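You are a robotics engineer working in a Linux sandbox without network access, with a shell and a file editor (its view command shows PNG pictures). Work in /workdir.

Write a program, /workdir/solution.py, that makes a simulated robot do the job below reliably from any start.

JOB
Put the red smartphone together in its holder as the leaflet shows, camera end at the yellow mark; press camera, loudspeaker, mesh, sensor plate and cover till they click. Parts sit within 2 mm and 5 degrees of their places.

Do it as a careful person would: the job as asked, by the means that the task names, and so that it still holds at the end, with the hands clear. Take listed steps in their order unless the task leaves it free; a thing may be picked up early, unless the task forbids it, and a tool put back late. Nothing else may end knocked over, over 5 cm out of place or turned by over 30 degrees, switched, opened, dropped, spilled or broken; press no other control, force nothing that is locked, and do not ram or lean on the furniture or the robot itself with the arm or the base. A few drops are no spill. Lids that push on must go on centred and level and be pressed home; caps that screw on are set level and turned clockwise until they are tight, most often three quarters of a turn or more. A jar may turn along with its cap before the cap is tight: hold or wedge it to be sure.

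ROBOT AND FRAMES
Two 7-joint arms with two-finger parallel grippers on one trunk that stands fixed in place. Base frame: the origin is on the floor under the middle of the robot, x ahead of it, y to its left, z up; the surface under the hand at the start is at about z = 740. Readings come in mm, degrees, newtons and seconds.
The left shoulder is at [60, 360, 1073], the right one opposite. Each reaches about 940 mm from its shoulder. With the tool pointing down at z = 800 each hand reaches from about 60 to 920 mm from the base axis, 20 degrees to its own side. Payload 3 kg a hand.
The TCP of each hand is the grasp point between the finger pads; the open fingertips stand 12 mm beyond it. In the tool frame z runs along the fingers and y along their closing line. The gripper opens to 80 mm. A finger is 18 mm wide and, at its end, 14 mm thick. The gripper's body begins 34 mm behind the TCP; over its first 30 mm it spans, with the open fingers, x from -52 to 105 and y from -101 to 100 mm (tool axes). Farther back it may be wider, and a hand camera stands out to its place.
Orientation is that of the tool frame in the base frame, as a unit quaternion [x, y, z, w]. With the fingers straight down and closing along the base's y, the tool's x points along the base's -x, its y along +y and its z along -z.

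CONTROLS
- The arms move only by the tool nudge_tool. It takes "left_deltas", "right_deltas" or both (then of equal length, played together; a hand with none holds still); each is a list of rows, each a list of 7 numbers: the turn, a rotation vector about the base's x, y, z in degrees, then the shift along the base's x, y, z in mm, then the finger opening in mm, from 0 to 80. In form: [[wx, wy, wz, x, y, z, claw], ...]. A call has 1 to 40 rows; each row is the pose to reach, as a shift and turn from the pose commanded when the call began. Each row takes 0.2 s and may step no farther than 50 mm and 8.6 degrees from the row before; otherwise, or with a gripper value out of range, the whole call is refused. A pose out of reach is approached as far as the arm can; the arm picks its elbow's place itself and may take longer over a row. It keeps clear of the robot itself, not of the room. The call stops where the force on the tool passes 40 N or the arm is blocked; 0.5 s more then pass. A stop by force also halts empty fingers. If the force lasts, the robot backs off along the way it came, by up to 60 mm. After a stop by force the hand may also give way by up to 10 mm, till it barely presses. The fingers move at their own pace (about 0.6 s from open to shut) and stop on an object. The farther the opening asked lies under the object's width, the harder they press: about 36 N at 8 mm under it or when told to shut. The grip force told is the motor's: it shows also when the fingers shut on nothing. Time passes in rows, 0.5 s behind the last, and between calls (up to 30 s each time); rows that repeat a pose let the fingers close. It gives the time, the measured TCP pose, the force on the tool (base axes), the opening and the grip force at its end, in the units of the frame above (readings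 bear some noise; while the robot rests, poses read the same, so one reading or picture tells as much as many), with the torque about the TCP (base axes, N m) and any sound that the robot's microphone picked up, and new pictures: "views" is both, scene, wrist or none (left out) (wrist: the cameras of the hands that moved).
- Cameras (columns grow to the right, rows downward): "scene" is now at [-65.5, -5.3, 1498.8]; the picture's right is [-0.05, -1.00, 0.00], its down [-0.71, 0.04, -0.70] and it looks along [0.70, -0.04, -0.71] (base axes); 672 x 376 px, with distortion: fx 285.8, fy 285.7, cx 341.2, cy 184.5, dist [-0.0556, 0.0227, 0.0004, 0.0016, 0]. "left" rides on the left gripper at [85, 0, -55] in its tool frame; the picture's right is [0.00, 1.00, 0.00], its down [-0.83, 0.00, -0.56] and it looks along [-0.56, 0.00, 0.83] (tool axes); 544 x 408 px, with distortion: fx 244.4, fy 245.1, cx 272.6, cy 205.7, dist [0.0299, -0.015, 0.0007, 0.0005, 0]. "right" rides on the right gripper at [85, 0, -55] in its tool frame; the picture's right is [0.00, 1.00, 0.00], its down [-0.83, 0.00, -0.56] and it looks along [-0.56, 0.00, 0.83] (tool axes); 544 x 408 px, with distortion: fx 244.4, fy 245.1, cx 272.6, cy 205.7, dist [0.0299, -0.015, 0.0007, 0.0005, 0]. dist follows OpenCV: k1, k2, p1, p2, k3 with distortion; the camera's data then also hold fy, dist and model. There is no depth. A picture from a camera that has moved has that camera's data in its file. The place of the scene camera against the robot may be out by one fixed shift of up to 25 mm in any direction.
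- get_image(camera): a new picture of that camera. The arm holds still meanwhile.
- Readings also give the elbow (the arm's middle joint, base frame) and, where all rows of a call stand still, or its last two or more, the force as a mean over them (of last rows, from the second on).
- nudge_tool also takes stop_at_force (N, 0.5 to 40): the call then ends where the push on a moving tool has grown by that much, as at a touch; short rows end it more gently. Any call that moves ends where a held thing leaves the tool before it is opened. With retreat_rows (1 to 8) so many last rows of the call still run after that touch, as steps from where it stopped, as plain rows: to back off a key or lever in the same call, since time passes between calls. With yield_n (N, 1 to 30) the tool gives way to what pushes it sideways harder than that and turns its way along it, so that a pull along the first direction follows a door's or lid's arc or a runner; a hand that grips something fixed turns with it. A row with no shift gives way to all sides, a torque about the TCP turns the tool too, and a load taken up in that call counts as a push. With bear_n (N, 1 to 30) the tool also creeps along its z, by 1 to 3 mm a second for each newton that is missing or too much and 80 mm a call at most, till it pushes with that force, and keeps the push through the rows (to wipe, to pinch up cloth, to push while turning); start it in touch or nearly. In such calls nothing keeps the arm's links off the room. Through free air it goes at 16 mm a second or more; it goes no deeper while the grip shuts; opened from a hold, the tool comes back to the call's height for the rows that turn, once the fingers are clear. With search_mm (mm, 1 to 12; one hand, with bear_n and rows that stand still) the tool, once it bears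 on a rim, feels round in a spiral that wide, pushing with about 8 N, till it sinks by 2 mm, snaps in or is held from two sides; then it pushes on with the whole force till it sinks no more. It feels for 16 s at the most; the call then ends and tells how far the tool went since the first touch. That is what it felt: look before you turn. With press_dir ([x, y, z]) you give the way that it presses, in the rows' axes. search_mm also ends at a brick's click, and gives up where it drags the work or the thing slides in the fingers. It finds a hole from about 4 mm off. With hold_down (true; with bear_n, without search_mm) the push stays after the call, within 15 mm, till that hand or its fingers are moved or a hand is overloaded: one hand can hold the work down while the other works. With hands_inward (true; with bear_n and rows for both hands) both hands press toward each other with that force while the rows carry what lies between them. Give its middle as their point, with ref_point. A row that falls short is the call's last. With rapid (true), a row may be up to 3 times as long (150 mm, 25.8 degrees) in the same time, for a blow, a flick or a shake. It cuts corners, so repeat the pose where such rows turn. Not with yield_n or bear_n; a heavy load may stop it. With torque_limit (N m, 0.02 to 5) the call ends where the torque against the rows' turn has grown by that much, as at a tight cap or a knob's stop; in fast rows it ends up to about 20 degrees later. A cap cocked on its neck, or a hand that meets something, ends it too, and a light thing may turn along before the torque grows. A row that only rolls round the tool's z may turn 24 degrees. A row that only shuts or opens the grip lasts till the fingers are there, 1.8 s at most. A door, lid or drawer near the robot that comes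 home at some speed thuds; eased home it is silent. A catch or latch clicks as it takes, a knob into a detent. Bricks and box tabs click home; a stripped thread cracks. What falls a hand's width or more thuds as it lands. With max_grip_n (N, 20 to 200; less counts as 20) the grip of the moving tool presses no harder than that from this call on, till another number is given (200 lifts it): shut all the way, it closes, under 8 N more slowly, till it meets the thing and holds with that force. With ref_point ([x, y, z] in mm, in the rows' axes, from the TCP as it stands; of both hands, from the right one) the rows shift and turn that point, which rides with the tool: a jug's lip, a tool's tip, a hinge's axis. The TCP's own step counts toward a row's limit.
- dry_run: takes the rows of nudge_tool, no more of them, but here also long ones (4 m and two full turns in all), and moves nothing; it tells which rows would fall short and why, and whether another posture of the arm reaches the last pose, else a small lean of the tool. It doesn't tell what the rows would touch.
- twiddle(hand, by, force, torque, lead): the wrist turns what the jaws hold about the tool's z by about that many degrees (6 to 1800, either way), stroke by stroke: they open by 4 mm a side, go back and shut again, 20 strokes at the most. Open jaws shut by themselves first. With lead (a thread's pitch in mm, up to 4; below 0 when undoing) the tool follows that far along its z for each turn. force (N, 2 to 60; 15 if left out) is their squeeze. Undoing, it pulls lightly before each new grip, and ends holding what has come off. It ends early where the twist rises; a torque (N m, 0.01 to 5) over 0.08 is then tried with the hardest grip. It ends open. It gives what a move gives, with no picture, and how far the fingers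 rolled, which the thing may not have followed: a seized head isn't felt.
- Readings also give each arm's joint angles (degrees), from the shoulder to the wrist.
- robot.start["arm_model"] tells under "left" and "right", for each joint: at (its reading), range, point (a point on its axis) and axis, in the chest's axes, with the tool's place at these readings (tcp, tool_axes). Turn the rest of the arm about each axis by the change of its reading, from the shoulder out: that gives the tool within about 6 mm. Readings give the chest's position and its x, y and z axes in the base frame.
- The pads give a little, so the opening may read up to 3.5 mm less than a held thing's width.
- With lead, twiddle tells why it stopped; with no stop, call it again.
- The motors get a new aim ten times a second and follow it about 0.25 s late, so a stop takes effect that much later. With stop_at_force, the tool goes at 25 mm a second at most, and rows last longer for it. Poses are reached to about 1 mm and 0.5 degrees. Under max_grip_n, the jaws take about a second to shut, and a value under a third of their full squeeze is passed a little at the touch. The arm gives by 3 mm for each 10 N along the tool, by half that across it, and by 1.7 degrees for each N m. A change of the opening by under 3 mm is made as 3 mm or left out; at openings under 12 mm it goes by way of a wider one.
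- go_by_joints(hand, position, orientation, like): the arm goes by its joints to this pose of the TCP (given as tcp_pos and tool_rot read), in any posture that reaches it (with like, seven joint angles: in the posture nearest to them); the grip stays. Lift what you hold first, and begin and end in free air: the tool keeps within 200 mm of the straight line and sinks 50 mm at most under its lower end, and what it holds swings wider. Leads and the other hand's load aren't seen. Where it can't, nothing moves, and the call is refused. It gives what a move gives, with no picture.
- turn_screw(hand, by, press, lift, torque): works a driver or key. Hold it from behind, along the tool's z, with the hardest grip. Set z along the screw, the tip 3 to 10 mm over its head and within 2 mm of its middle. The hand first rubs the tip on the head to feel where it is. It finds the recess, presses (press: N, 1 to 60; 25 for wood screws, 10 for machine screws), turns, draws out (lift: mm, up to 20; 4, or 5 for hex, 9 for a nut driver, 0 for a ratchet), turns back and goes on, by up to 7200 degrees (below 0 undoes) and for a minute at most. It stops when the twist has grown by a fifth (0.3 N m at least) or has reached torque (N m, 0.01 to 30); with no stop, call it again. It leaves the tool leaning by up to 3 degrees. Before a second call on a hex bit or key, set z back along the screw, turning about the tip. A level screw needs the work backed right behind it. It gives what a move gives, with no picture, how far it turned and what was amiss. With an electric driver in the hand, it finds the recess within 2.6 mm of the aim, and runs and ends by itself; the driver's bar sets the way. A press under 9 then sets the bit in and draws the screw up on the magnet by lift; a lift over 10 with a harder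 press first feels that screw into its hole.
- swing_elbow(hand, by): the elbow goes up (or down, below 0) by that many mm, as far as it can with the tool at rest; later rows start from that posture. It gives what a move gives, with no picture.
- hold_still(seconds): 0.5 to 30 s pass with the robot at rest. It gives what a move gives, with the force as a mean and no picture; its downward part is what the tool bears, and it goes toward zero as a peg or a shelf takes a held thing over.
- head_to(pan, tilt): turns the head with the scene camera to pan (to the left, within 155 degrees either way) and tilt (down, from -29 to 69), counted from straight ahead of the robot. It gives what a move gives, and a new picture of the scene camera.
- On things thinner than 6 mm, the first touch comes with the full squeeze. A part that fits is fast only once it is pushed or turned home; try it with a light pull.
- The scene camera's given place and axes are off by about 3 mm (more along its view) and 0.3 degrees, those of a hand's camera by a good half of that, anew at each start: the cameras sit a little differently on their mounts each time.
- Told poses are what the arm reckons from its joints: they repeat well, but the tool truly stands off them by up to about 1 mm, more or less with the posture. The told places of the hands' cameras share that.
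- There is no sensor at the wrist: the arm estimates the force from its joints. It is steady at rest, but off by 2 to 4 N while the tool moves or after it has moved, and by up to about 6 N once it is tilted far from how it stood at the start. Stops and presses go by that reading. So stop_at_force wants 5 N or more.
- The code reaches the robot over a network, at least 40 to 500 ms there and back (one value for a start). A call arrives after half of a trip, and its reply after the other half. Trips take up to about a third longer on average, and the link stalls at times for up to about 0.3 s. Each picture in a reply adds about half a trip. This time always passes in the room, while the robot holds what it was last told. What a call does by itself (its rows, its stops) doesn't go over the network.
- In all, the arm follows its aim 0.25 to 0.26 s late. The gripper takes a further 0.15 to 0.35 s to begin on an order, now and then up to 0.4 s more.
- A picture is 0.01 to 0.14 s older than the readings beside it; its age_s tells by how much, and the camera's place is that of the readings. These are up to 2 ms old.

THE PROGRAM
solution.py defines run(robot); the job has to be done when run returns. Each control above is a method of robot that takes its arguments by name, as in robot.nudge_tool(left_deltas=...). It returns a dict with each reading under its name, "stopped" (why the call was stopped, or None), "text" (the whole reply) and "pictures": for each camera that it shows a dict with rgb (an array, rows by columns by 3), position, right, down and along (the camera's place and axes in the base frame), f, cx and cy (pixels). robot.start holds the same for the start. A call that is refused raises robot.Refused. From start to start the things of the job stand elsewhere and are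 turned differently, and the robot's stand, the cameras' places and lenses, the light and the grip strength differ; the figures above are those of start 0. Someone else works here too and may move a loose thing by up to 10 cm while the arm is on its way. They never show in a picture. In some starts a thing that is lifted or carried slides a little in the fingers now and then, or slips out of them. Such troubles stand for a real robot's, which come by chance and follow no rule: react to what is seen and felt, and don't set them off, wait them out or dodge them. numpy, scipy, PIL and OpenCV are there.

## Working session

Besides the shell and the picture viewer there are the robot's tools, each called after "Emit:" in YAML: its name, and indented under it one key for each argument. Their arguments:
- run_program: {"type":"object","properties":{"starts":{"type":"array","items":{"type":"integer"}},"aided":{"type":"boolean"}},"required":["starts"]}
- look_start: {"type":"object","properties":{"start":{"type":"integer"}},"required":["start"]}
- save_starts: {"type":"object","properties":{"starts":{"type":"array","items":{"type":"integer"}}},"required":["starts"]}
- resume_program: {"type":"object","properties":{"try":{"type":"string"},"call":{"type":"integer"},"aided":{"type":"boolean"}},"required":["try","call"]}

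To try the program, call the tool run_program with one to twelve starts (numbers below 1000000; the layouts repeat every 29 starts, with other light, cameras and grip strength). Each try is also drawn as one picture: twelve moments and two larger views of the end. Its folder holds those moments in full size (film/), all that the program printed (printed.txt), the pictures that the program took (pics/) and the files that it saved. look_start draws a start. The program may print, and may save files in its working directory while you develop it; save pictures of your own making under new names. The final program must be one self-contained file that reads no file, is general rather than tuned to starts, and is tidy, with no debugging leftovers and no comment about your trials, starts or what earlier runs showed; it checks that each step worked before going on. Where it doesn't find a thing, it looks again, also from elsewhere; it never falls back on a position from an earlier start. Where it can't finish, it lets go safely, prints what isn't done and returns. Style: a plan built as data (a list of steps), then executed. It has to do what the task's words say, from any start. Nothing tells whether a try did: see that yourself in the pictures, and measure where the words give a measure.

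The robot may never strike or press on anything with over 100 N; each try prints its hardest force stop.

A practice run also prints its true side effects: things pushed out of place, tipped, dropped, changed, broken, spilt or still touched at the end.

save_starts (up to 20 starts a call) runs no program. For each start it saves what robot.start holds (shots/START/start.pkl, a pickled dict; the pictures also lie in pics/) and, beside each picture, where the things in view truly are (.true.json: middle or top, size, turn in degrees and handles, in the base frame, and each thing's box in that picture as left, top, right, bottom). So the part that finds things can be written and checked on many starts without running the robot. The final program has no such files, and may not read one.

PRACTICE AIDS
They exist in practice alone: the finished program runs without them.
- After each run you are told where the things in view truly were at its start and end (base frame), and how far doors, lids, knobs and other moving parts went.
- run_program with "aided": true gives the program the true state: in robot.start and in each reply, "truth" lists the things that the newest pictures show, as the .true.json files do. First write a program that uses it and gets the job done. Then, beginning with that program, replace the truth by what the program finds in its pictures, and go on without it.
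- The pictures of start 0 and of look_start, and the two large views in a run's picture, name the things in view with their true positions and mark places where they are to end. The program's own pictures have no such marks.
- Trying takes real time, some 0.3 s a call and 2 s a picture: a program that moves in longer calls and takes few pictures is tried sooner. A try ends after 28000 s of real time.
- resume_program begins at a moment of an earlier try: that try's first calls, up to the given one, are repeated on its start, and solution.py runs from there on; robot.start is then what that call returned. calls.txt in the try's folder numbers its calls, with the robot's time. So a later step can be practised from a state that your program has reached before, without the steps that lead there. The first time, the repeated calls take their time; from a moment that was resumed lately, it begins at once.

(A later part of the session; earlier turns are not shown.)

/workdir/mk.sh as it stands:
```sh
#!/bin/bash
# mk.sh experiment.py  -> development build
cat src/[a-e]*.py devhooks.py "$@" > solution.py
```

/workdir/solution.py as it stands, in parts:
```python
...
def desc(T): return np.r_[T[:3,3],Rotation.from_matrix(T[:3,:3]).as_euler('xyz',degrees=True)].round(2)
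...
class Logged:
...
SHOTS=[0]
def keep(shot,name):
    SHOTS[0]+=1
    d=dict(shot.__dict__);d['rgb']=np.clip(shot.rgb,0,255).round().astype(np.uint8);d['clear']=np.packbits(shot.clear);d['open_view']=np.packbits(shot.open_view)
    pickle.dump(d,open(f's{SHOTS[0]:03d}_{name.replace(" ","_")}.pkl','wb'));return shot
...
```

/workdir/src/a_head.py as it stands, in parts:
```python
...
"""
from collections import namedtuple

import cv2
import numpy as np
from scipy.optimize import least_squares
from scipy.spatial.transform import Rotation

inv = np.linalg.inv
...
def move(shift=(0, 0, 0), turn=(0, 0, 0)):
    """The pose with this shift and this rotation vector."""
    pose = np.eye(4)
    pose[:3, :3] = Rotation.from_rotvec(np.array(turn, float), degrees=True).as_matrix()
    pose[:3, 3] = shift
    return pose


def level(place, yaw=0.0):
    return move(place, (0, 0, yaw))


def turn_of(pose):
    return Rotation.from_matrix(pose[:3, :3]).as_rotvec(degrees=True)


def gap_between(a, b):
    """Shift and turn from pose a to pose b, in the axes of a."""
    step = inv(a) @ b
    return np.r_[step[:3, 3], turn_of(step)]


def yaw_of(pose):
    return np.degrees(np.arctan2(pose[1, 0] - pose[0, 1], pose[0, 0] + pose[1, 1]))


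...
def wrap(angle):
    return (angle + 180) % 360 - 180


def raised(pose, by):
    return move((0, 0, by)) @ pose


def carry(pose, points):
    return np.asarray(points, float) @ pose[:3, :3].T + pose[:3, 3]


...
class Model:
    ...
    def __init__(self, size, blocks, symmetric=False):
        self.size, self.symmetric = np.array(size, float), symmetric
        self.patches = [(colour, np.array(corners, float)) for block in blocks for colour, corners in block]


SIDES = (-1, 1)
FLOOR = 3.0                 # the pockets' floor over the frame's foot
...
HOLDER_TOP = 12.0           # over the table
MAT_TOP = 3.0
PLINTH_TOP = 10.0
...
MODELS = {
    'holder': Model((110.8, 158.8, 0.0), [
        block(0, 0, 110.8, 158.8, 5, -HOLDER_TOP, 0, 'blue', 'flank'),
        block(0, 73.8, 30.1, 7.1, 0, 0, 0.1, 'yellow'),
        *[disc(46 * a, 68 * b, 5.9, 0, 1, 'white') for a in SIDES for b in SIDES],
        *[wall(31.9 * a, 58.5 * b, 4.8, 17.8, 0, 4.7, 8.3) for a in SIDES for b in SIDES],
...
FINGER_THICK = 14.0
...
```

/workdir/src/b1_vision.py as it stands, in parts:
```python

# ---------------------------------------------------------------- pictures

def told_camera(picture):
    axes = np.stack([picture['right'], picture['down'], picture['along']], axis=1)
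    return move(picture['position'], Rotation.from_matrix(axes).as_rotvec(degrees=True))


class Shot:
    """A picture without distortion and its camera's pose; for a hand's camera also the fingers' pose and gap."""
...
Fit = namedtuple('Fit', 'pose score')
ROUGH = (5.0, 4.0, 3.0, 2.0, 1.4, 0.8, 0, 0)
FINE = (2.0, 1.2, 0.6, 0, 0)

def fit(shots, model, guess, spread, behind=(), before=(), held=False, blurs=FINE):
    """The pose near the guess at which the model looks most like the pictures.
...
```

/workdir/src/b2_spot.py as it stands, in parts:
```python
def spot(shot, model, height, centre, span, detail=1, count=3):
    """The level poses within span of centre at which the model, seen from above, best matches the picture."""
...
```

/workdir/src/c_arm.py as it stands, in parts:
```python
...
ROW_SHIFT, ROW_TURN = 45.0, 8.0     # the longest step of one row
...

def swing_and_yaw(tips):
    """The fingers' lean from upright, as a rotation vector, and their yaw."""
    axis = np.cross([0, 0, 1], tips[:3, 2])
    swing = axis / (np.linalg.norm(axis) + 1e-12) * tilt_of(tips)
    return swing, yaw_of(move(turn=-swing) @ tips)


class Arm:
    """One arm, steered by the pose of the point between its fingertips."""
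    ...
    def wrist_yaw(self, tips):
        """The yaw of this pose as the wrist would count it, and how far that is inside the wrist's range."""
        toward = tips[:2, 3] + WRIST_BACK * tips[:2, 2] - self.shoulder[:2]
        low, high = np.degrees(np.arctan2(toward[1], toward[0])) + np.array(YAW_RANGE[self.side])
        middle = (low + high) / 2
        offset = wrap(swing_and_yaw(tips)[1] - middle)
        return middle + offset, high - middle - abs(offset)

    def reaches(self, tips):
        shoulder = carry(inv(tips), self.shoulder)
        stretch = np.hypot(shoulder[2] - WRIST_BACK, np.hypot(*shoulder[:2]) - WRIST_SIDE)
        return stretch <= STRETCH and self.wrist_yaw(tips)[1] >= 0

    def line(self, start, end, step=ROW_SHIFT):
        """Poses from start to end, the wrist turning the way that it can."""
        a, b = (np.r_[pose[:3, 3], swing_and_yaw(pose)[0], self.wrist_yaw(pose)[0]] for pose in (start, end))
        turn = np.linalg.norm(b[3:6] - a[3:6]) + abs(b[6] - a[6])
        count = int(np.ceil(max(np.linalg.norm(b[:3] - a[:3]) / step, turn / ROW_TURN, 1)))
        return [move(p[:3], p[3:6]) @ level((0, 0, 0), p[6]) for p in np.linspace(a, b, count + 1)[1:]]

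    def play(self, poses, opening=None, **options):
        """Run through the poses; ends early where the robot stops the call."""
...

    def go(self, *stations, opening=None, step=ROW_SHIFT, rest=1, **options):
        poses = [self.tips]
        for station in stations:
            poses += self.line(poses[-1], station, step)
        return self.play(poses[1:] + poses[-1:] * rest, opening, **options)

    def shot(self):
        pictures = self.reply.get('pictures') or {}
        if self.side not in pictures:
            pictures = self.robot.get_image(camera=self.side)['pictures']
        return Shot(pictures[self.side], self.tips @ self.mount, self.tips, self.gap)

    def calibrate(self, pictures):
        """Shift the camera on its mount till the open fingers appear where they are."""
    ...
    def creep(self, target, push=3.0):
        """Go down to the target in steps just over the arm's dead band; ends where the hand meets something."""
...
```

View /workdir/m.png

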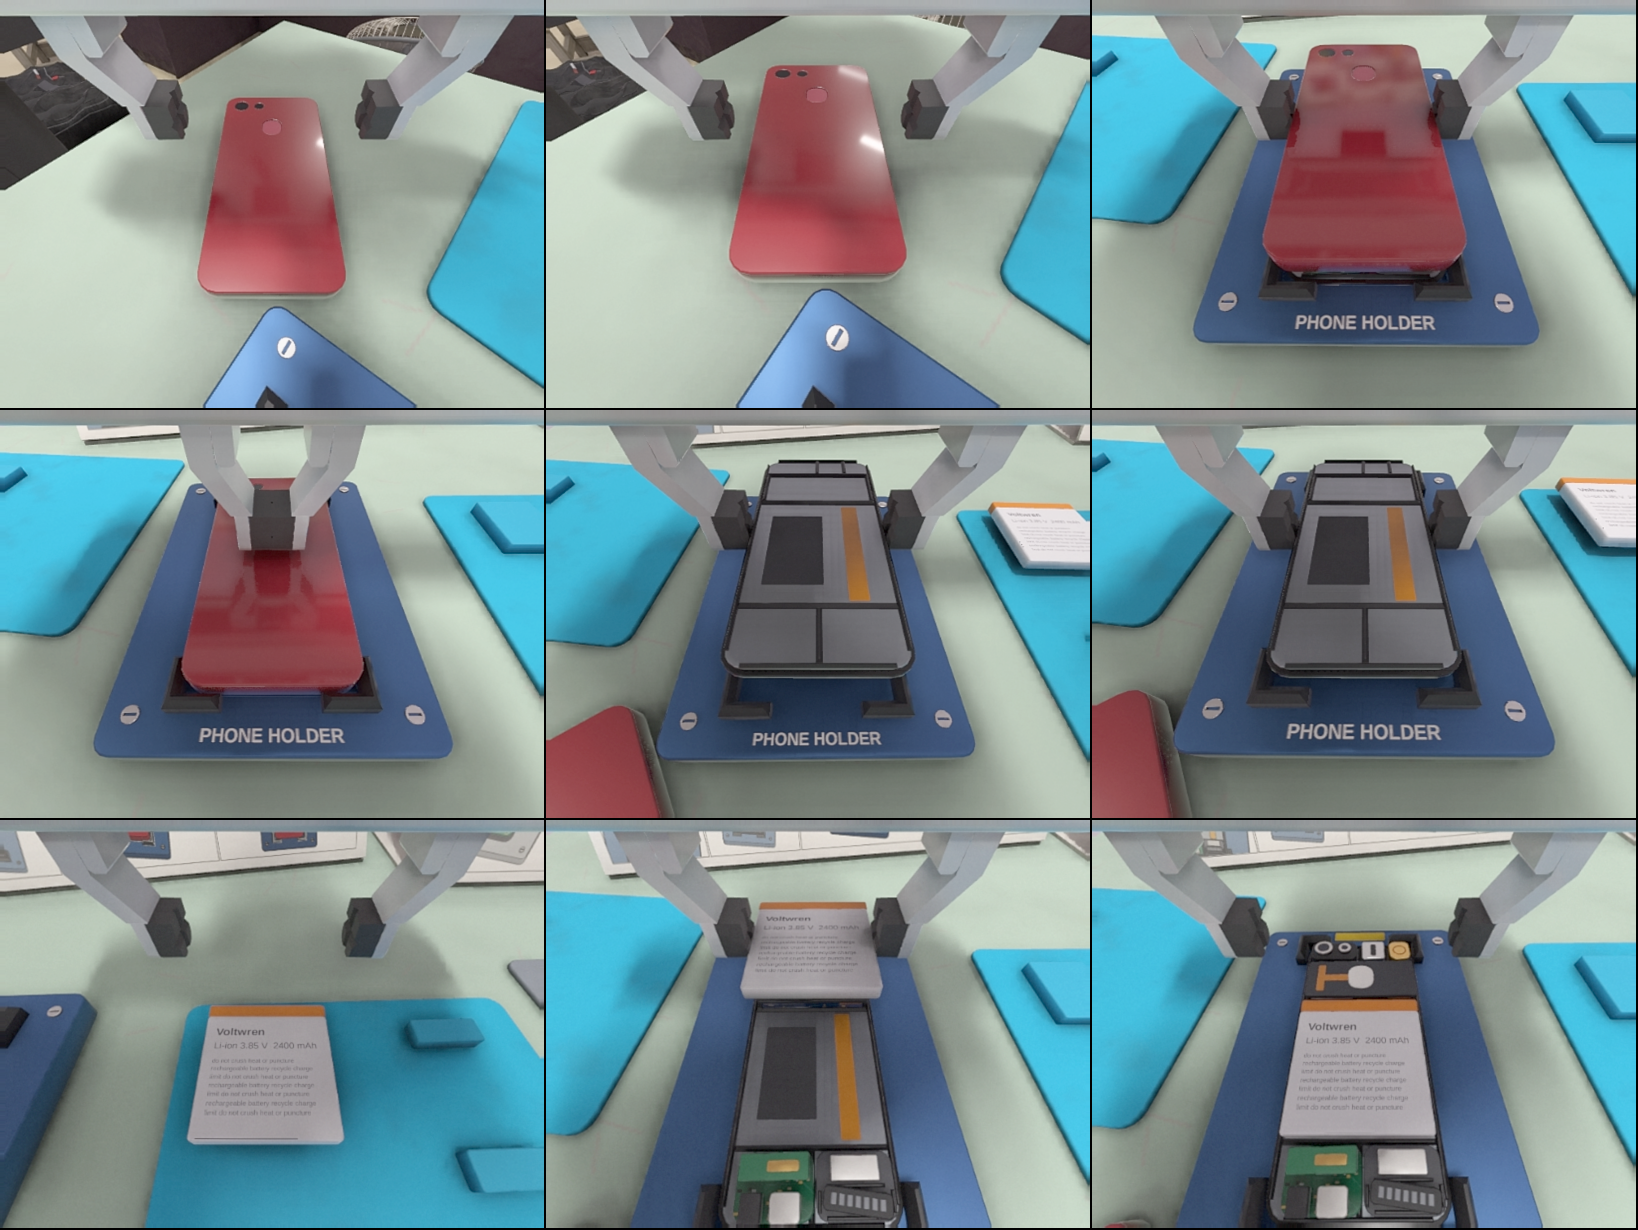

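```bash
cd /workdir && python3 - <<'E'
s=open('src/a_head.py').read()
s=s.replace("from collections import namedtuple\n","from collections import namedtuple\nfrom itertools import product\n").replace("from scipy.optimize import least_squares\n","")
s=s.replace("""        self.patches = [(colour, np.array(corners, float)) for block in blocks for colour, corners in block]
""","""        self.patches = [(colour, np.array(corners, float)) for block in blocks for colour, corners in block]
        self.top = max(corners[:, 2].max() for _, corners in self.patches)
""")
s=s.replace("""def carry(pose, points):""","""def at_least(pose, height):
    return raised(pose, max(0, height - pose[2, 3]))


def carry(pose, points):""")
open('src/a_head.py','w').write(s)

s=open('src/c_arm.py').read()
s=s.replace('''def swing_and_yaw(tips):''','''class Trouble(Exception):
    """A try that has to be begun again."""


def swing_and_yaw(tips):''')
old=s[s.index("    def go(self"):s.index("    def shot(self)")]
new='''    def go(self, *stations, opening=None, step=ROW_SHIFT, rest=1, **options):
        """Move through free air, from station to station."""
        poses = [self.tips]
        for station in stations:
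            if len(poses) > 1 or np.abs(gap_between(self.tips, station)).max() > 0.5:
                poses += self.line(poses[-1], station, step) + [station]
        self.play(poses[1:] + stations[-1:] * 0 if False else poses[1:] + [stations[-1]] * rest, opening, **options)
        if self.reply['stopped']:
            raise Trouble(f"the {self.side} arm was stopped: {self.reply['stopped']}")
        if np.abs(gap_between(self.tips, stations[-1])).max() > 3:
            raise Trouble(f'the {self.side} arm fell short')

'''.replace("poses[1:] + stations[-1:] * 0 if False else ","")
s=s.replace(old,new)
open('src/c_arm.py','w').write(s)
E
cat > src/d_plan.py <<'E'


# ---------------------------------------------------------------- the plan

# seat: the part's place on the frame (the frame's own is in the holder).
# across: the fingers take it by its sides, else by its ends.
# offset: how far off its middle they take it, to clear its neighbours and the holder's brackets.
# height: the fingertips over its foot.  hinge: how far its far edge is tipped up as it is set in.
Step = namedtuple('Step', 'part seat across offset height hinge clicks')
PLAN = [
    Step('frame', (0, 0, 0), True, 0, 0.4, 0, False),
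    Step('camera', (-13.7, 52.3, FLOOR), False, 6.7, 2.0, 0, True),
    Step('earpiece', (6.8, 52.3, FLOOR), False, 0, 2.2, 0, False),
    Step('motor', (20.5, 52.3, FLOOR), False, 1.8, 2.8, 7, False),
    Step('loudspeaker', (13.7, -49.6, FLOOR), False, -6.7, 1.8, 0, True),
    Step('mesh', (13.7, -53.75, FLOOR + 4), False, -3, 1.2, 0, True),
    Step('port board', (-13.4, -49.6, FLOOR), False, 6, 1.8, 0, False),
    Step('main board', (0, 32.1, FLOOR), True, 0, 1.6, 0, False),
    Step('sensor plate', (0, 32.1, FLOOR + 3.6), True, 0, -0.8, 0, True),
    Step('battery', (0, -9.7, FLOOR), True, 0, 2.5, 0, False),
    Step('cover', (0, 0, 1.6), True, 0, 4.2, 0, True),
]

TABLE = 740.0
HOVER = TABLE + 28          # fingertips pass over everything at this height
TRAVEL = TABLE + 38
LOWEST_EDGE = 8.3           # of a leaning finger, from its middle
LEANS = range(-15, 31, 5)   # about the closing line; below 0 the camera goes down
BACK_OF_BENCH = 170.0       # behind the holder's middle, where the leaflet leans
TRIES = 8

Grip = namedtuple('Grip', 'arm pose hinge opening direct')
Obstacle = namedtuple('Obstacle', 'pose size top')


def hand_points(opening):
    """Points on the underside of the fingers and of the gripper's body."""
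    fingers = [[x, a * (opening / 2 + y), 0] for a in SIDES for x in (-9, 0, 9) for y in (0, 7, FINGER_THICK)]
    return np.array(fingers + [[x, y, 46] for x in (-105, -50, 0, 52) for y in range(-100, 101, 25)])


def touches(points, obstacle):
    local = carry(inv(obstacle.pose), points)
    return bool(((np.abs(local[:, :2]) < obstacle.size[:2] / 2 + 1).all(axis=1) & (points[:, 2] < obstacle.top + 1)).any())


def hinged(model, angle):
    """A part tipped about its near edge."""
    edge = move((0, model.size[1] / 2, 0))
    return inv(edge) @ move(turn=(angle, 0, 0)) @ edge


def ways_to_hold(step):
    """The fingertips' poses on a part, each with what it costs."""
    spare = MODELS[step.part].size[1] / 2 - 24
    offsets = np.linspace(-spare, spare, 5) if spare > 10 else [step.offset]
    for flip, lean, offset in product((0, 180), LEANS, offsets):
        height = step.height + LOWEST_EDGE * abs(np.sin(np.radians(lean)))
        upright = level((0, offset, height), flip + 90) if step.across else level((offset, 0, height), flip)
        yield upright @ move(turn=(0, lean, 0)), abs(lean) + 0.2 * abs(offset - step.offset)


def edge_lift(model, pose):
    """How far its tilt lifts a thing's highest corner over its middle."""
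    return float(np.abs(pose[2, :2]) @ model.size[:2] / 2)


def flattened(pose, height=None):
    return level((*pose[:2, 3], pose[2, 3] if height is None else height), yaw_of(pose))
E
cat > src/e_job.py <<'E'


# ---------------------------------------------------------------- the job

def say(*words):
    pass


class Job:
    """The arms, and what has been seen of the things on the bench."""

    def __init__(self, robot):
        self.robot = robot
        self.arms = [Arm(robot, 'left'), Arm(robot, 'right')]
        self.arm = None         # the arm at work; the other one is parked
        self.holder = None
        self.frame = None       # the frame's pose, once it is in the holder
        self.seated = []        # the steps that are done
        self.last_seen = {}
        self.stands = {}        # the blocks on which the parts were laid out
        self.album = []         # pictures of the whole bench
        self.failed = []        # grips that did not work on the part as it lies

    # ------------------------------------------------------------ moving

    def park(self, arm):
        rest = level((520, arm.shoulder[1], TABLE + 240))
        arm.go(at_least(arm.tips, TABLE + 90), rest, opening=80)

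    def use(self, arm):
        if self.arm not in (None, arm):
            self.park(self.arm)
        self.arm = arm
        return arm

    def travel(self, arm, tips, **options):
        """Up, over and down; a near goal is gone to straight."""
        self.use(arm)
        if np.linalg.norm(tips[:2, 3] - arm.tips[:2, 3]) > 100:
            arm.go(at_least(arm.tips, TRAVEL), at_least(tips, TRAVEL), tips, **options)
        else:
            arm.go(at_least(arm.tips, min(HOVER, tips[2, 3])), tips, **options)

    def look(self, arm, tips, **options):
        self.travel(arm, tips, views='wrist', **options)
        return arm.shot()

    def overhead(self, step, pose, grip):
        """The fingertips' pose from which the camera looks down on a part."""
        ahead = 65 - MODELS[step.part].size[int(step.across)] / 2
        centred = pose @ move((0, 0, grip.pose[2, 3]), turn_of(grip.pose))
        for share in (1, 0.8, 0.6, 0.4, 0.2, 0):
            tips = at_least(raised(centred @ move((share * ahead, 0, 0)), 22), TRAVEL)
            if grip.arm.reaches(tips):
                return tips
        return at_least(pose @ grip.pose, TRAVEL + 10)

    # ------------------------------------------------------------ looking

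    def find_holder(self):
        model, height = MODELS['holder'], TABLE + HOLDER_TOP
        pictures = self.robot.start['pictures']
        for pan in (0, 25, -25, None):
            shots = [Shot(pictures['scene'], told_camera(pictures['scene']))]
            leads = [lead for shot in shots for lead in spot(shot, model, height, (680, 0), 330, count=2)]
            for lead in sorted(leads, key=lambda lead: -lead.score):
                if lead.score > 0.2 and self.confirm_holder(lead.pose):
                    return
            if pan is not None:
                pictures = self.robot.head_to(pan=pan, tilt=45)['pictures']
        raise Trouble('the holder was not found')

    def confirm_holder(self, guess):
        model = MODELS['holder']
        arm = min(self.arms, key=lambda arm: np.linalg.norm(arm.shoulder - guess[:3, 3]))
        shot = self.look(arm, level(guess[:3, 3] + (-60, 0, 130)))
        near = spot(shot, model, guess[2, 3], guess[:2, 3], 50, detail=3, count=1)
        if not near or near[0].score < 0.25:
            return False
        ends = [fit([shot], model, near[0].pose @ level((0, 0, 0), flip), [5, 5, 0, 0, 0, 5], blurs=ROUGH)
                for flip in (0, 180)]
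        say('holder', near[0].score, [(desc(end.pose), round(end.score, 2)) for end in ends])
        self.holder = max(ends, key=lambda end: end.score).pose
        return True

    def calibrate(self, arm):
        """Find the fingers in pictures with the bench behind them."""
        pictures = []
        for back in (130, 60):
            self.look(arm, level(self.holder[:3, 3] + (-back, 0.3 * arm.shoulder[1], 133)), opening=80)
            pictures.append((arm.reply['pictures'][arm.side], arm.gap))
        say('calibrated', arm.calibrate(pictures), desc(arm.mount))

    def survey(self, turn=0):
        """Picture the bench from a raster of places; each turn takes other ones."""
        self.album = []
        shift_x, shift_y, height = [(0, 0, 133), (50, -50, 110), (-45, 40, 90)][turn % 3]
        for arm in sorted(self.arms, key=lambda arm: arm is not self.arm):
            for x, y in ((90, -130), (230, -130), (230, 0), (90, 0)):
                place = (-np.sign(arm.shoulder[1]) * (x + shift_x), y + shift_y, height)
                tips = self.holder @ level(place, 90)
                if arm.reaches(tips):
                    self.album.append(self.look(arm, tips, opening=80))

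    def over_holder(self, pose, margin=0):
        return bool((np.abs(carry(inv(self.holder), pose[:3, 3])[:2]) < MODELS['holder'].size[:2] / 2 + margin).all())

    def seat(self, step):
        return (self.holder if step.part == 'frame' else self.frame) @ move(step.seat)

    def phone(self):
        """The holder and what has been put into it, lowest first."""
        return [(MODELS['holder'], self.holder)] + [
            (MODELS[step.part], self.frame @ move(step.seat)) for step in self.seated]

    def see_phone(self, shots, in_front):
        """Bring the holder's and the frame's pose up to date."""
        things, was = self.phone(), self.holder
        self.holder = fit(shots, *things[0], [2, 2, 1, 0, 0, 2], before=things[1:] + in_front, blurs=QUICK).pose
        if self.frame is None:
            return
        self.frame = self.holder @ inv(was) @ self.frame
        things = self.phone()
        found = fit(shots, *things[1], [0.5, 0.5, 0.5, 0, 0, 0.5], behind=things[:1], before=things[2:] + in_front)
        say('  frame', desc(found.pose), round(found.score, 2), gap_between(self.holder, found.pose)[[0, 1, 2, 5]])
        self.frame = found.pose

    def leads(self, step):
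        """Places at which to look for a part, the likeliest first; the bench is pictured anew when they run out."""
        model = MODELS[step.part]
        if step.part in self.last_seen:
            yield self.last_seen.pop(step.part)
            self.album = []
        height = TABLE if step.part == 'cover' else TABLE + PLINTH_TOP
        for turn in range(4):
            if not self.album:
                self.survey(turn)
            found = [lead for shot in self.album
                     for lead in spot(shot, model, height, carry(shot.tips, (15, 0, 0)), 130 + model.size[1] / 2)]
            tried = []
            for lead in sorted(found, key=lambda lead: 0.3 * self.over_holder(lead.pose) - lead.score):
                fresh = all(np.linalg.norm(lead.pose[:2, 3] - place) > 15 for place in tried)
                if lead.score > 0.25 and fresh and len(tried) <= turn and self.choose(step, lead.pose):
                    tried.append(lead.pose[:2, 3])
                    say('lead', desc(lead.pose), round(lead.score, 2))
                    yield lead.pose
            self.album = []

    def find(self, step):
        """Where the part lies, and the grip to take it with."""
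        for guess in self.leads(step):
            if (found := self.examine(step, guess)):
                self.last_seen[step.part] = found[0]
                return found
        raise LookupError('it was not found')

    def recognise(self, step, shot, guess):
        model = MODELS[step.part]
        behind = self.phone() if self.over_holder(guess, 40) else []
        best = Fit(guess, 0)
        if self.over_holder(guess):
            best = fit([shot], model, guess, [3, 3, 0, 0, 0, 8], behind, blurs=ROUGH[2:])
        if best.score < 0.3:
            for lead in spot(shot, model, guess[2, 3], guess[:2, 3], 25, detail=2, count=1):
                for flip in (0,) if model.symmetric else (0, 180):
                    found = fit([shot], model, lead.pose @ level((0, 0, 0), flip), [3, 3, 0, 0, 0, 8], behind, blurs=ROUGH)
                    say('  spot', round(lead.score, 2), flip, round(found.score, 2))
                    best = max(best, found, key=lambda one: one.score)
        return best

    def examine(self, step, guess):
        """Measure a part from above and from the side; None if it is not there."""
        model = MODELS[step.part]
        for _ in range(3):
            if model.symmetric and abs(wrap(yaw_of(guess) - yaw_of(self.holder))) > 100:
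                guess = guess @ level((0, 0, 0), 180)
            if not (grip := self.choose(step, guess)):
                return None
            above = self.look(grip.arm, self.overhead(step, guess, grip), opening=80)
            if self.over_holder(guess):
                self.see_phone([above], [(model, guess)])
            pose, score = self.recognise(step, above, guess)
            say('  above', grip.arm.side, desc(grip.pose), grip[2:], desc(pose), round(score, 2))
            if score < 0.18:
                return None
            if model.symmetric and abs(wrap(yaw_of(pose) - yaw_of(guess))) > 90:
                pose = pose @ level((0, 0, 0), 180)
            moved, guess = np.abs(gap_between(guess, pose)).max(), pose
            if moved < 10:
                break
        beside = self.look(grip.arm, at_least(raised(pose @ grip.pose, 10), HOVER))
        shots, behind = [above, beside], []
        if self.over_holder(pose, 40):
            self.see_phone(shots, [(model, pose)])
            behind = self.phone()
        ray = pose[:3, 3] + (0, 0, model.size[2]) - above.camera[:3, 3]
        depths = [move(ray / ray[2] * (height - pose[2, 3])) @ pose for height in np.arange(TABLE, TABLE + 25, 1.5)]
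        if np.linalg.norm(gap_between(self.seat(step), pose)[:2]) < 3:
            depths = [flattened(pose, self.seat(step)[2, 3] + 0.5)]
        pose = max(depths, key=lambda depth: fit([beside], model, depth, [0] * 6, behind, blurs=[1.2]).score)
        pose, score = fit(shots, model, pose, [2, 2, 2, 8, 8, 5], behind, blurs=(2.0, 1.4, 0.8, 0.4, 0, 0))
        say('  both', desc(pose), round(score, 2), 'lift', round(edge_lift(model, pose), 2))
        if score < 0.1:
            return None
        if edge_lift(model, pose) < 0.6 and not self.over_holder(pose):
            rest = min(TABLE + np.array([0, MAT_TOP, PLINTH_TOP]), key=lambda height: abs(height - pose[2, 3]))
            height = rest if abs(rest - pose[2, 3]) < 1.2 else pose[2, 3]
            pose = fit([above], model, flattened(pose, height), [1, 1, 0, 0, 0, 2], behind, blurs=FINE[2:]).pose
            say('  level', desc(pose))
            if rest == TABLE + PLINTH_TOP:
                self.stands[step.part] = Obstacle(pose, 0.8 * model.size, rest)
        grip = self.choose(step, pose)
        return grip and (pose, grip)

    def sits(self, step, pose):
        off = gap_between(self.seat(step), pose)
        lift = edge_lift(MODELS[step.part], pose)
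        say('  SITS?', off, 'lift', round(lift, 2))
        return np.abs(off[:2]).max() < 1.0 and abs(off[5]) < 3 and off[2] + lift < (2.6 if step.clicks else 1.2)

    # ------------------------------------------------------------ handling

    def obstacles(self, step, pose):
        if self.over_holder(pose):
            return []
        holder = MODELS['holder']
        stands = [stand for stand in self.stands.values() if np.linalg.norm(stand.pose[:3, 3] - pose[:3, 3]) > 5]
        return stands + [Obstacle(self.holder, holder.size, self.holder[2, 3]),
                         Obstacle(self.holder, MODELS['frame'].size + 11, self.holder[2, 3] + 10)]

    def awkwardness(self, arm, tips, opening):
        """A cost for a hand that turns its camera away from the robot, comes near the leaflet or is not at work."""
        points = carry(inv(self.holder) @ tips, hand_points(opening))
        beyond = max(0, (points[:, 1] - 0.5 * points[:, 2]).max() - BACK_OF_BENCH)
        turned = abs(wrap(yaw_of(tips) - np.degrees(np.arctan2(*(tips[:2, 3] - arm.shoulder[:2])[::-1]))))
        return 0.5 * beyond + turned / 30 + 3 * (arm is not self.arm)

    def choose(self, step, pose):
        """The cheapest grip that is free of obstacles and within reach, at best at the part's seat too."""
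        model, obstacles = MODELS[step.part], self.obstacles(step, pose)
        width = model.size[0 if step.across else 1]
        hinges = [step.hinge] if step.across else np.arange(step.hinge, 11, 3)
        grips = []
        for arm, (hold, cost) in product(self.arms, ways_to_hold(step)):
            tips = pose @ hold
            if not arm.reaches(tips) or any(np.abs(gap_between(tips, other)).max() < 3 for other in self.failed):
                continue
            openings = [width + 2 * room for room in ((2.5,) if self.over_holder(pose) else (7, 2.5))
                        if not any(touches(carry(tips, hand_points(width + 2 * room)), thing) for thing in obstacles)]
            if not openings:
                continue
            cost += self.awkwardness(arm, tips, openings[0]) + 5 * (len(openings) < 2)
            hinge = next((angle for angle in hinges if arm.reaches(self.seat(step) @ hinged(model, angle) @ hold)), None)
            cost += 100 if hinge is None else hinge
            grips.append((cost, Grip(arm, hold, hinge or 0, openings[0], hinge is not None)))
        return min(grips, key=lambda entry: entry[0])[1] if grips else None

    def in_hand(self, step, shot, held, behind):
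        """The part's pose in the fingers; they centre it and square it, but it may ride up or tip between them."""
        spread = [0.2, 0, 1.5, 2, 0, 0] if step.across else [0, 0.2, 1.5, 0, 2, 0]
        found = fit([shot], MODELS[step.part], shot.tips @ held, spread, behind, held=True)
        say('  held', gap_between(shot.tips @ held, found.pose), round(found.score, 2))
        return Fit(inv(shot.tips) @ found.pose, found.score)

    def pick(self, step, pose, grip):
        arm, tips = grip.arm, pose @ grip.pose
        width = MODELS[step.part].size[0 if step.across else 1]
        self.travel(arm, at_least(raised(tips, 10), HOVER), opening=grip.opening, rest=3)
        arm.go(raised(tips, 8), rest=0, step=5, stop_at_force=8)
        arm.creep(tips)
        miss = gap_between(arm.tips, tips)
        say('  at grip', miss)
        if arm.tips[2, 3] - tips[2, 3] > 1.5:
            self.failed.append(tips)
            raise Trouble('the fingers did not get down beside it')
        arm.go(arm.tips, opening=0, rest=6, max_grip_n=20, views='wrist')
        say('  gap', arm.gap, arm.force)
        if not -4.5 < arm.gap - width < 1.5:
            self.failed.append(tips)
            raise Trouble(f'the fingers closed to {arm.gap:.1f} mm on it')
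        held = move((miss[0], 0, miss[2]), (0, miss[4], 0)) @ inv(grip.pose)
        held = self.in_hand(step, arm.shot(), held, self.phone() if self.over_holder(pose) else []).pose
        arm.go(raised(arm.tips, 6), step=3, rest=0)
        return held

    def let_go(self, arm):
        arm.go(arm.tips, opening=arm.gap + 5, rest=5)
        arm.go(at_least(raised(arm.tips, 8), HOVER), step=10, rest=0)

    def place(self, step, grip, held):
        arm, model = grip.arm, MODELS[step.part]

        def goal():
            return self.seat(step) @ hinged(model, grip.hinge) @ inv(held)

        arm.go(at_least(arm.tips, TRAVEL), rest=0)
        gap = arm.gap
        above = self.look(arm, self.overhead(step, self.seat(step), grip))
        self.see_phone([above], [(model, arm.tips @ held)])
        clear = 11 if step.part in ('frame', 'cover') else 7
        beside = self.look(arm, raised(goal(), clear))
        if abs(arm.gap - gap) > 2:
            raise Trouble('it slipped out of the fingers')
        held = self.in_hand(step, beside, held, self.phone()).pose
        self.see_phone([above, beside], [(model, shot.tips @ held) for shot in (above, beside)])
        arm.creep(raised(goal(), 0.4))
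        say('  placed', gap_between(self.seat(step) @ hinged(model, grip.hinge), arm.tips @ held), arm.force)
        self.last_seen[step.part] = self.seat(step)
        self.let_go(arm)

    def bring_nearer(self, step, grip, held):
        """Lay a part down in front of the holder, to take it again with another grip."""
        arm, model = grip.arm, MODELS[step.part]
        back = MODELS['holder'].size[1] / 2 + 25 + model.size[0] / 2
        spots = [self.holder @ level((0, -back, -HOLDER_TOP), yaw) for yaw in (90, -90)]
        goal = max((pose @ inv(held) for pose in spots), key=lambda tips: arm.wrist_yaw(tips)[1] * arm.reaches(tips))
        self.travel(arm, raised(goal, 8))
        arm.creep(raised(goal, 0.4))
        self.last_seen[step.part] = flattened(arm.tips @ held)
        self.let_go(arm)

    def press(self, step):
        """Press on the part with shut fingers; True if it clicked."""
        top = self.seat(step) @ move((0, 0, MODELS[step.part].top))
        ways = [(arm, top @ level((0, 0, 0), 90) @ move(turn=(0, -lean, 0)) @ move((LOWEST_EDGE * (lean > 0), 0, 0)))
                for lean in (0, 8, 15) for arm in sorted(self.arms, key=lambda arm: arm is not self.arm)]
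        arm, tips = next((way for way in sorted(ways, key=lambda way: way[0] is not self.arm) if way[0].reaches(way[1])), ways[-1])
        self.travel(arm, raised(tips, 10), opening=0, rest=4)
        arm.go(raised(tips, 3))
        clicked = False
        for force in (22, 30):
            reply = arm.play([arm.tips] * 10, bear_n=force, press_dir=[0, 0, -1])
            clicked = any(sound in reply['text'].partition('heard')[2] for sound in ('snap', 'click'))
            say('  pressed', force, clicked, gap_between(tips, arm.tips), arm.force)
            if clicked:
                break
        arm.go(raised(tips, 12), step=8)
        return clicked

    def do(self, step):
        """Put the part into its seat, looking each time whether it sits."""
        self.failed = []
        for _ in range(TRIES):
            try:
                pose, grip = self.find(step)
                if self.sits(step, pose) and (not step.clicks or self.press(step)):
                    if step.part == 'frame':
                        self.frame = flattened(pose, self.holder[2, 3])
                    self.seated.append(step)
                    return
                held = self.pick(step, pose, grip)
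                self.failed = []
                (self.place if grip.direct else self.bring_nearer)(step, grip, held)
            except Trouble as trouble:
                print(f'{step.part}: {trouble}; trying again')
                self.let_go(self.arm)
        raise LookupError('it could not be seated')


def run(robot):
    job = Job(robot)
    try:
        for arm in job.arms:
            job.park(arm)
        job.find_holder()
        for arm in job.arms:
            job.calibrate(arm)
        for step in PLAN:
            job.do(step)
            print(f'{step.part}: in its place')
    except (Trouble, LookupError) as reason:
        print(f"Stopped: {reason}. Not done: {', '.join(step.part for step in PLAN[len(job.seated):])}.")
    job.park(job.arm)
E
sed -i 's/^FINE = (2.0, 1.2, 0.6, 0, 0)/FINE = (2.0, 1.2, 0.6, 0, 0)\nQUICK = (2.0, 1.0, 0.5)/' src/b1_vision.py
cat > xd.py <<'E'

# ---- development wrapper
TN={'frame':'compact phone frame','camera':'twin camera','earpiece':'earpiece','motor':'vibration motor','loudspeaker':'loudspeaker','mesh':'slotted speaker mesh','port board':'charging port board','main board':'small main board','sensor plate':'fingerprint sensor plate','battery':'compact battery','cover':'compact back cover'}
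DEV={'part':'start','trace':None,'robot':None}
def say(*w):
    r=DEV['robot'];print(f'#{r.n}',*w,file=DEV['trace'],flush=True)
_shot=Arm.shot
def shot(self):
    s=keep(_shot(self),DEV['part']);t=DEV['robot'].truth.get(TN.get(DEV['part']))
    say(f'   [s{SHOTS[0]:03d}]',(t['centre'],t['yaw'],t['tilt'],t['foot_top_z']) if t else '');return s
Arm.shot=shot
_do=Job.do
def do(self,step):
    DEV['part']=step.part;say('=====',step.part,f'real {time.time()-DEV["robot"].t0:.0f}');return _do(self,step)
Job.do=do
_print=print
def print(*a,**k):
    if 'file' not in k and DEV['trace']:
        _print('!!',*a,file=DEV['trace'],flush=True)
        if 'in its place' in str(a[0]): return
    _print(*a,**k)
_run=run
def run(robot):
    DEV['robot']=Logged(robot);DEV['trace']=open('trace.txt','w');_run(DEV['robot']);print('calls',DEV['robot'].n,'real',int(time.time()-DEV['robot'].t0))
E
./mk.sh xd.py && python3 -m pyflakes solution.py 2>/dev/null; python3 -c "import solution"
```

```text
(no output)
```

Emit:
run_program:
  starts: [0]
  aided: true

```text
start 0: the program ran to its end; ended at 386 s after 171 calls; force stops 0; side effects: none; picture: runs/012_start0/film.png
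truly, at the start (base frame, mm): compact phone frame middle [814.0, 185.0, 752.0], turned -95.0 degrees; earpiece middle [643.0, -254.0, 752.0], turned -87.0 degrees; vibration motor middle [593.0, -254.0, 752.0], turned -93.0 degrees; charging port board middle [695.0, -254.0, 752.0], turned -93.0 degrees; small main board middle [801.0, -255.0, 752.0], turned -88.0 degrees; compact battery middle [785.0, -173.0, 753.0], turned -92.0 degrees; twin camera middle [711.0, -172.0, 753.0], turned -94.0 degrees; loudspeaker middle [655.0, -172.0, 752.0], turned -87.0 degrees; slotted speaker mesh middle [599.0, -172.0, 751.0], turned -90.0 degrees; fingerprint sensor plate middle [747.0, -255.0, 750.0], turned -92.0 degrees; compact back cover middle [630.0, 78.0, 745.0], turned 35.0 degrees; new small screen middle [640.0, -370.0, 752.0], turned -90.0 degrees; parts mat middle [728.0, -370.0, 745.0], turned -90.0 degrees; parts mat middle [695.0, -214.0, 745.0], turned -90.0 degrees; keypad middle [712.0, -505.0, 762.0], turned -90.0 degrees; front cover middle [738.0, -505.0, 760.0], turned -90.0 degrees
truly, at the end (base frame, mm): compact phone frame middle [748.0, -30.0, 754.0], turned -90.0 degrees; earpiece middle [643.0, -254.0, 752.0], turned -87.0 degrees; vibration motor middle [593.0, -254.0, 752.0], turned -93.0 degrees; charging port board middle [695.0, -254.0, 752.0], turned -93.0 degrees; small main board middle [801.0, -255.0, 752.0], turned -88.0 degrees; compact battery middle [785.0, -173.0, 753.0], turned -92.0 degrees; twin camera middle [800.0, -17.0, 759.0], turned -90.0 degrees; loudspeaker middle [655.0, -172.0, 752.0], turned -87.0 degrees; slotted speaker mesh middle [599.0, -172.0, 751.0], turned -90.0 degrees; fingerprint sensor plate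 middle [747.0, -255.0, 750.0], turned -92.0 degrees; compact back cover middle [630.0, 78.0, 745.0], turned 35.0 degrees; new small screen middle [640.0, -370.0, 752.0], turned -90.0 degrees; parts mat middle [728.0, -370.0, 745.0], turned -90.0 degrees; keypad middle [712.0, -505.0, 762.0], turned -90.0 degrees; parts mat middle [695.0, -214.0, 745.0], turned -90.0 degrees; front cover middle [738.0, -505.0, 760.0], turned -90.0 degrees
frame: the fingers did not get down beside it; trying again
camera: the right arm fell short; trying again
camera: the right arm fell short; trying again
camera: the right arm was stopped: stopped in row 3 (right hand): the held thing left the tool; the commanded pose is now the measured one; trying again
camera: the right arm fell short; trying again
Stopped: the right arm fell short. Not done: camera, earpiece, motor, loudspeaker, mesh, port board, main board, sensor plate, battery, cover.
calls 171 real 223
```

```bash
cd /workdir && grep -v "\[s0" runs/012_start0/trace.txt | cut -c1-220 | head -110
```

```text
#3 holder 0.5923017859458923 [(array([745.26, -28.35, 752.  ,   0.  ,   0.  , -89.85]), np.float64(0.26)), (array([745.85, -28.3 , 752.  ,   0.  ,   0.  ,  90.16]), np.float64(0.11))]
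#6 calibrated 0.5461147750773909 [-85.31   0.17  70.45 145.76  -0.1   90.06]
#9 calibrated 0.6594277780329119 [-86.18  -2.3   69.87 145.7   -0.1   90.11]
#9 ===== frame real 13
#18 lead [809.07 185.11 750.     0.     0.   -90.  ] 0.5
#19   spot 0.61 0 0.79
#19   spot 0.61 180 0.09
#19   above left [ 0.   0.   0.4  0.   0.  90. ] (0, np.float64(72.0), True) [814.27 184.85 750.     0.     0.   -94.41] 0.79
#20   both [814.15 184.93 750.29  -0.16   0.01 -94.37] 0.77 lift 0.17
#20   level [814.27 184.85 750.     0.     0.   -94.41]
#20   SITS? [-213.02   69.58   -2.      0.      0.     -4.56] lift 0.0
#27   at grip [ 0.26  0.17 -2.4  -0.    0.    0.06]
!! frame: the fingers did not get down beside it; trying again
#30   spot 0.64 0 0.78
#30   spot 0.64 180 0.1
#30   above left [  0.  -19.    0.4   0.    0.   90. ] (0, np.float64(72.0), True) [814.36 185.07 750.     0.     0.   -94.36] 0.78
#31   both [814.13 185.09 750.39  -0.13   0.02 -94.37] 0.79 lift 0.15
#31   level [814.36 185.07 750.     0.     0.   -94.36]
#31   SITS? [-213.23   69.67   -2.      0.      0.     -4.52] lift 0.0
#41   at grip [ 0.59  0.36  0.6  -0.    0.    0.22]
#42   gap 57.2 [0.5 0.7 1.3]
#42   held [ 0.05  0.    0.42  0.02 -0.    0.  ] 0.67
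#46   held [ 0.01 -0.   -0.01 -0.01 -0.   -0.  ] 0.79
#56   placed [ 0.13  0.37  0.86  0.13 -0.   -0.16] [ 3.2 -0.6  1.3]
#59   above left [ 0.   0.   0.4  0.   0.  90. ] (0, np.float64(63.0), True) [747.1  -30.04 752.39   0.     0.   -90.07] 0.85
#60   both [747.14 -30.   752.56  -0.19   0.04 -90.09] 0.82 lift 0.22
#60   SITS? [ 0.16 -0.43  0.34 -0.19  0.04 -0.16] lift 0.22
!! frame: in its place
#60 ===== camera real 51
#60 lead [ 711.05 -172.01  750.      0.      0.    -90.  ] 0.67
#62   spot 0.79 0 0.82
#62   spot 0.79 180 -0.43
#62   above right [  6.7   0.    2.    0.    0.  180. ] (np.int64(6), np.float64(26.8), True) [ 710.64 -172.15  750.      0.      0.    -94.19] 0.82
#63   both [ 710.71 -172.29  750.34    0.77   -0.17  -94.2 ] 0.81 lift 0.12
#63   level [ 710.65 -172.16  750.      0.      0.    -94.15]
#63   SITS? [155.91 -88.58  -5.22   0.     0.    -4.07] lift 0.0
#72   at grip [ 0.67 -0.15  0.1  -0.16 -0.01  0.14]
#73   gap 12.0 [1.6 0.1 0.3]
#73   held [-0.    0.05 -0.14 -0.    0.38  0.  ] 0.71
!! camera: the right arm fell short; trying again
#79   above right [  6.7   0.    2.    0.    0.  180. ] (np.int64(6), np.float64(26.8), True) [ 710.65 -172.16  750.      0.      0.    -94.15] 0
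#88 lead [ 647.3  -173.67  750.      0.      0.    -90.  ] 0.33
#90   above right [  6.7   0.    2.    0.    0.  180. ] (np.int64(6), np.float64(26.8), True) [ 647.3  -173.67  750.      0.      0.    -90.  ] 0
#99 lead [ 646.38 -171.8   750.      0.      0.    -90.  ] 0.39
#101   spot 0.04 0 -0.91
#101   spot 0.04 180 -0.79
#101   above right [  6.7   0.    2.    0.    0.  180. ] (np.int64(6), np.float64(26.8), True) [ 646.38 -171.8   750.      0.      0.    -90.  ] 0
#101 lead [ 740.8  -269.69  750.      0.      0.    180.  ] 0.31
#102   above right [  6.7   0.    2.    0.    0.  180. ] (np.int64(6), np.float64(26.8), True) [ 740.8  -269.69  750.      0.      0.    180.  ] 0
#110 lead [ 647.9 -168.4  750.     0.     0.    90. ] 0.3
#112   above right [  6.7   0.    2.    0.    0.  180. ] (np.int64(6), np.float64(26.8), True) [ 647.9 -168.4  750.     0.     0.    90. ] 0
#112 lead [ 798.25  -25.64  750.      0.      0.   -165.  ] 0.59
#113   frame [747.09 -30.48 752.05   0.     0.   -90.08] 0.81 [ 0.23  0.19 -0.03 -0.  ]
#113   above right [  6.7    0.     2.72   0.    -5.   180.  ] (np.int64(6), np.float64(17.8), True) [ 799.95  -26.95  750.      0.      0.   -163.44] 0.63
#114   frame [747.06 -30.55 751.94   0.     0.   -90.04] 0.8 [ 0.15  0.09 -0.04 -0.01]
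#114   both [ 793.48  -28.72  756.21   -0.67    0.28 -162.98] 0.88 lift 0.13
#114   SITS? [ 11.84  -5.88   1.28  -0.4    0.67 -72.94] lift 0.13
#123   at grip [-0.59 -0.67  0.12 -0.14  0.17 -0.15]
#124   gap 12.0 [-0.8  0.6 -0.2]
#124   held [-0.    0.04 -0.03  0.    0.27  0.  ] 0.71
#127   frame [747.4  -30.69 752.4    0.     0.   -90.1 ] 0.84 [ 0.03 -0.07  0.45 -0.23]
#128   held [-0.   -0.02 -0.09  0.   -0.3  -0.  ] 0.69
#128   frame [747.4  -30.85 752.56   0.     0.   -90.07] 0.8 [ 0.2  -0.04  0.53 -0.22]
#135   placed [-0.34  0.01  0.84  0.08  0.07 -0.12] [1.  6.1 2.7]
#138   frame [747.28 -30.99 752.5    0.     0.   -90.21] 0.83 [ 0.42 -0.03  0.68 -0.59]
#138   above right [  6.7    0.     4.15   0.   -15.   180.  ] (0, np.float64(17.8), True) [799.36 -15.22 755.56   0.     0.   -90.8 ] 0.77
#139   frame [747.29 -30.99 752.59   0.     0.   -90.23] 0.81 [ 0.41  0.01  0.68 -0.59]
#139   both [799.39 -17.72 757.16  -0.3   -0.02 -90.28] 0.71 lift 0.04
#139   SITS? [ 0.22 -0.25  1.58 -0.3  -0.02 -0.05] lift 0.04
#142   pressed 22 True [ 0.37  0.82 -0.94 -0.05 -0.29  0.24] [-7.7 -2.2 21.7]
!! camera: the right arm fell short; trying again
#146   frame [747.31 -30.44 752.68   0.     0.   -90.25] 0.83 [-0.3   0.3   0.39 -0.66]
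#146   above right [  6.7    0.     4.15   0.   -15.   180.  ] (0, np.float64(17.8), True) [799.58 -19.   757.16  -0.3   -0.02 -90.34] 0.74
#147   frame [747.33 -30.42 752.45   0.     0.   -90.25] 0.75 [-0.51  0.23  0.16 -0.65]
#147   both [799.61 -15.09 754.63  -0.26   0.65 -90.37] 0.72 lift 0.16
#147   SITS? [-1.85 -0.09 -0.82 -0.26  0.65 -0.12] lift 0.16
#157   at grip [-0.08  0.28  0.29 -0.13 -0.29  0.13]
#158   gap 12.0 [ 0.7  1.5 -0.3]
#158   held [ 0.02 -0.16  0.6  -0.    1.95  0.  ] 0.75
!! camera: the right arm was stopped: stopped in row 3 (right hand): the held thing left the tool; the commanded pose is now the measured one; trying again
#162   frame [747.02 -30.11 751.83   0.     0.   -89.89] 0.78 [ 0.08 -0.26  0.43  0.04]
#162   above right [ 6.7   0.    4.84  0.   20.    0.  ] (0, np.float64(17.8), True) [799.23 -16.22 754.62  -0.26   0.65 -90.16] 0.92
#163   frame [746.96 -29.99 751.61   0.     0.   -89.84] 0.77 [ 0.1  -0.31  0.38  0.11]
#163   both [799.38 -16.4  754.19   0.7   -0.91 -90.23] 0.9 lift 0.27
#163   SITS? [ 0.25  0.15 -0.42  0.7  -0.92 -0.38] lift 0.27
#166   pressed 22 False [ 0.6   1.    0.22  0.31 -0.29 -0.08] [-9.7 -4.5 21.6]
#167   pressed 30 False [ 0.68  1.02  0.1   0.43 -0.29 -0.1 ] [-14.9  -7.4  31.3]
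!! camera: the right arm fell short; trying again
!! Stopped: the right arm fell short. Not done: camera, earpiece, motor, loudspeaker, mesh, port board, main board, sensor plate, battery, cover.
!! calls 171 real 223
```

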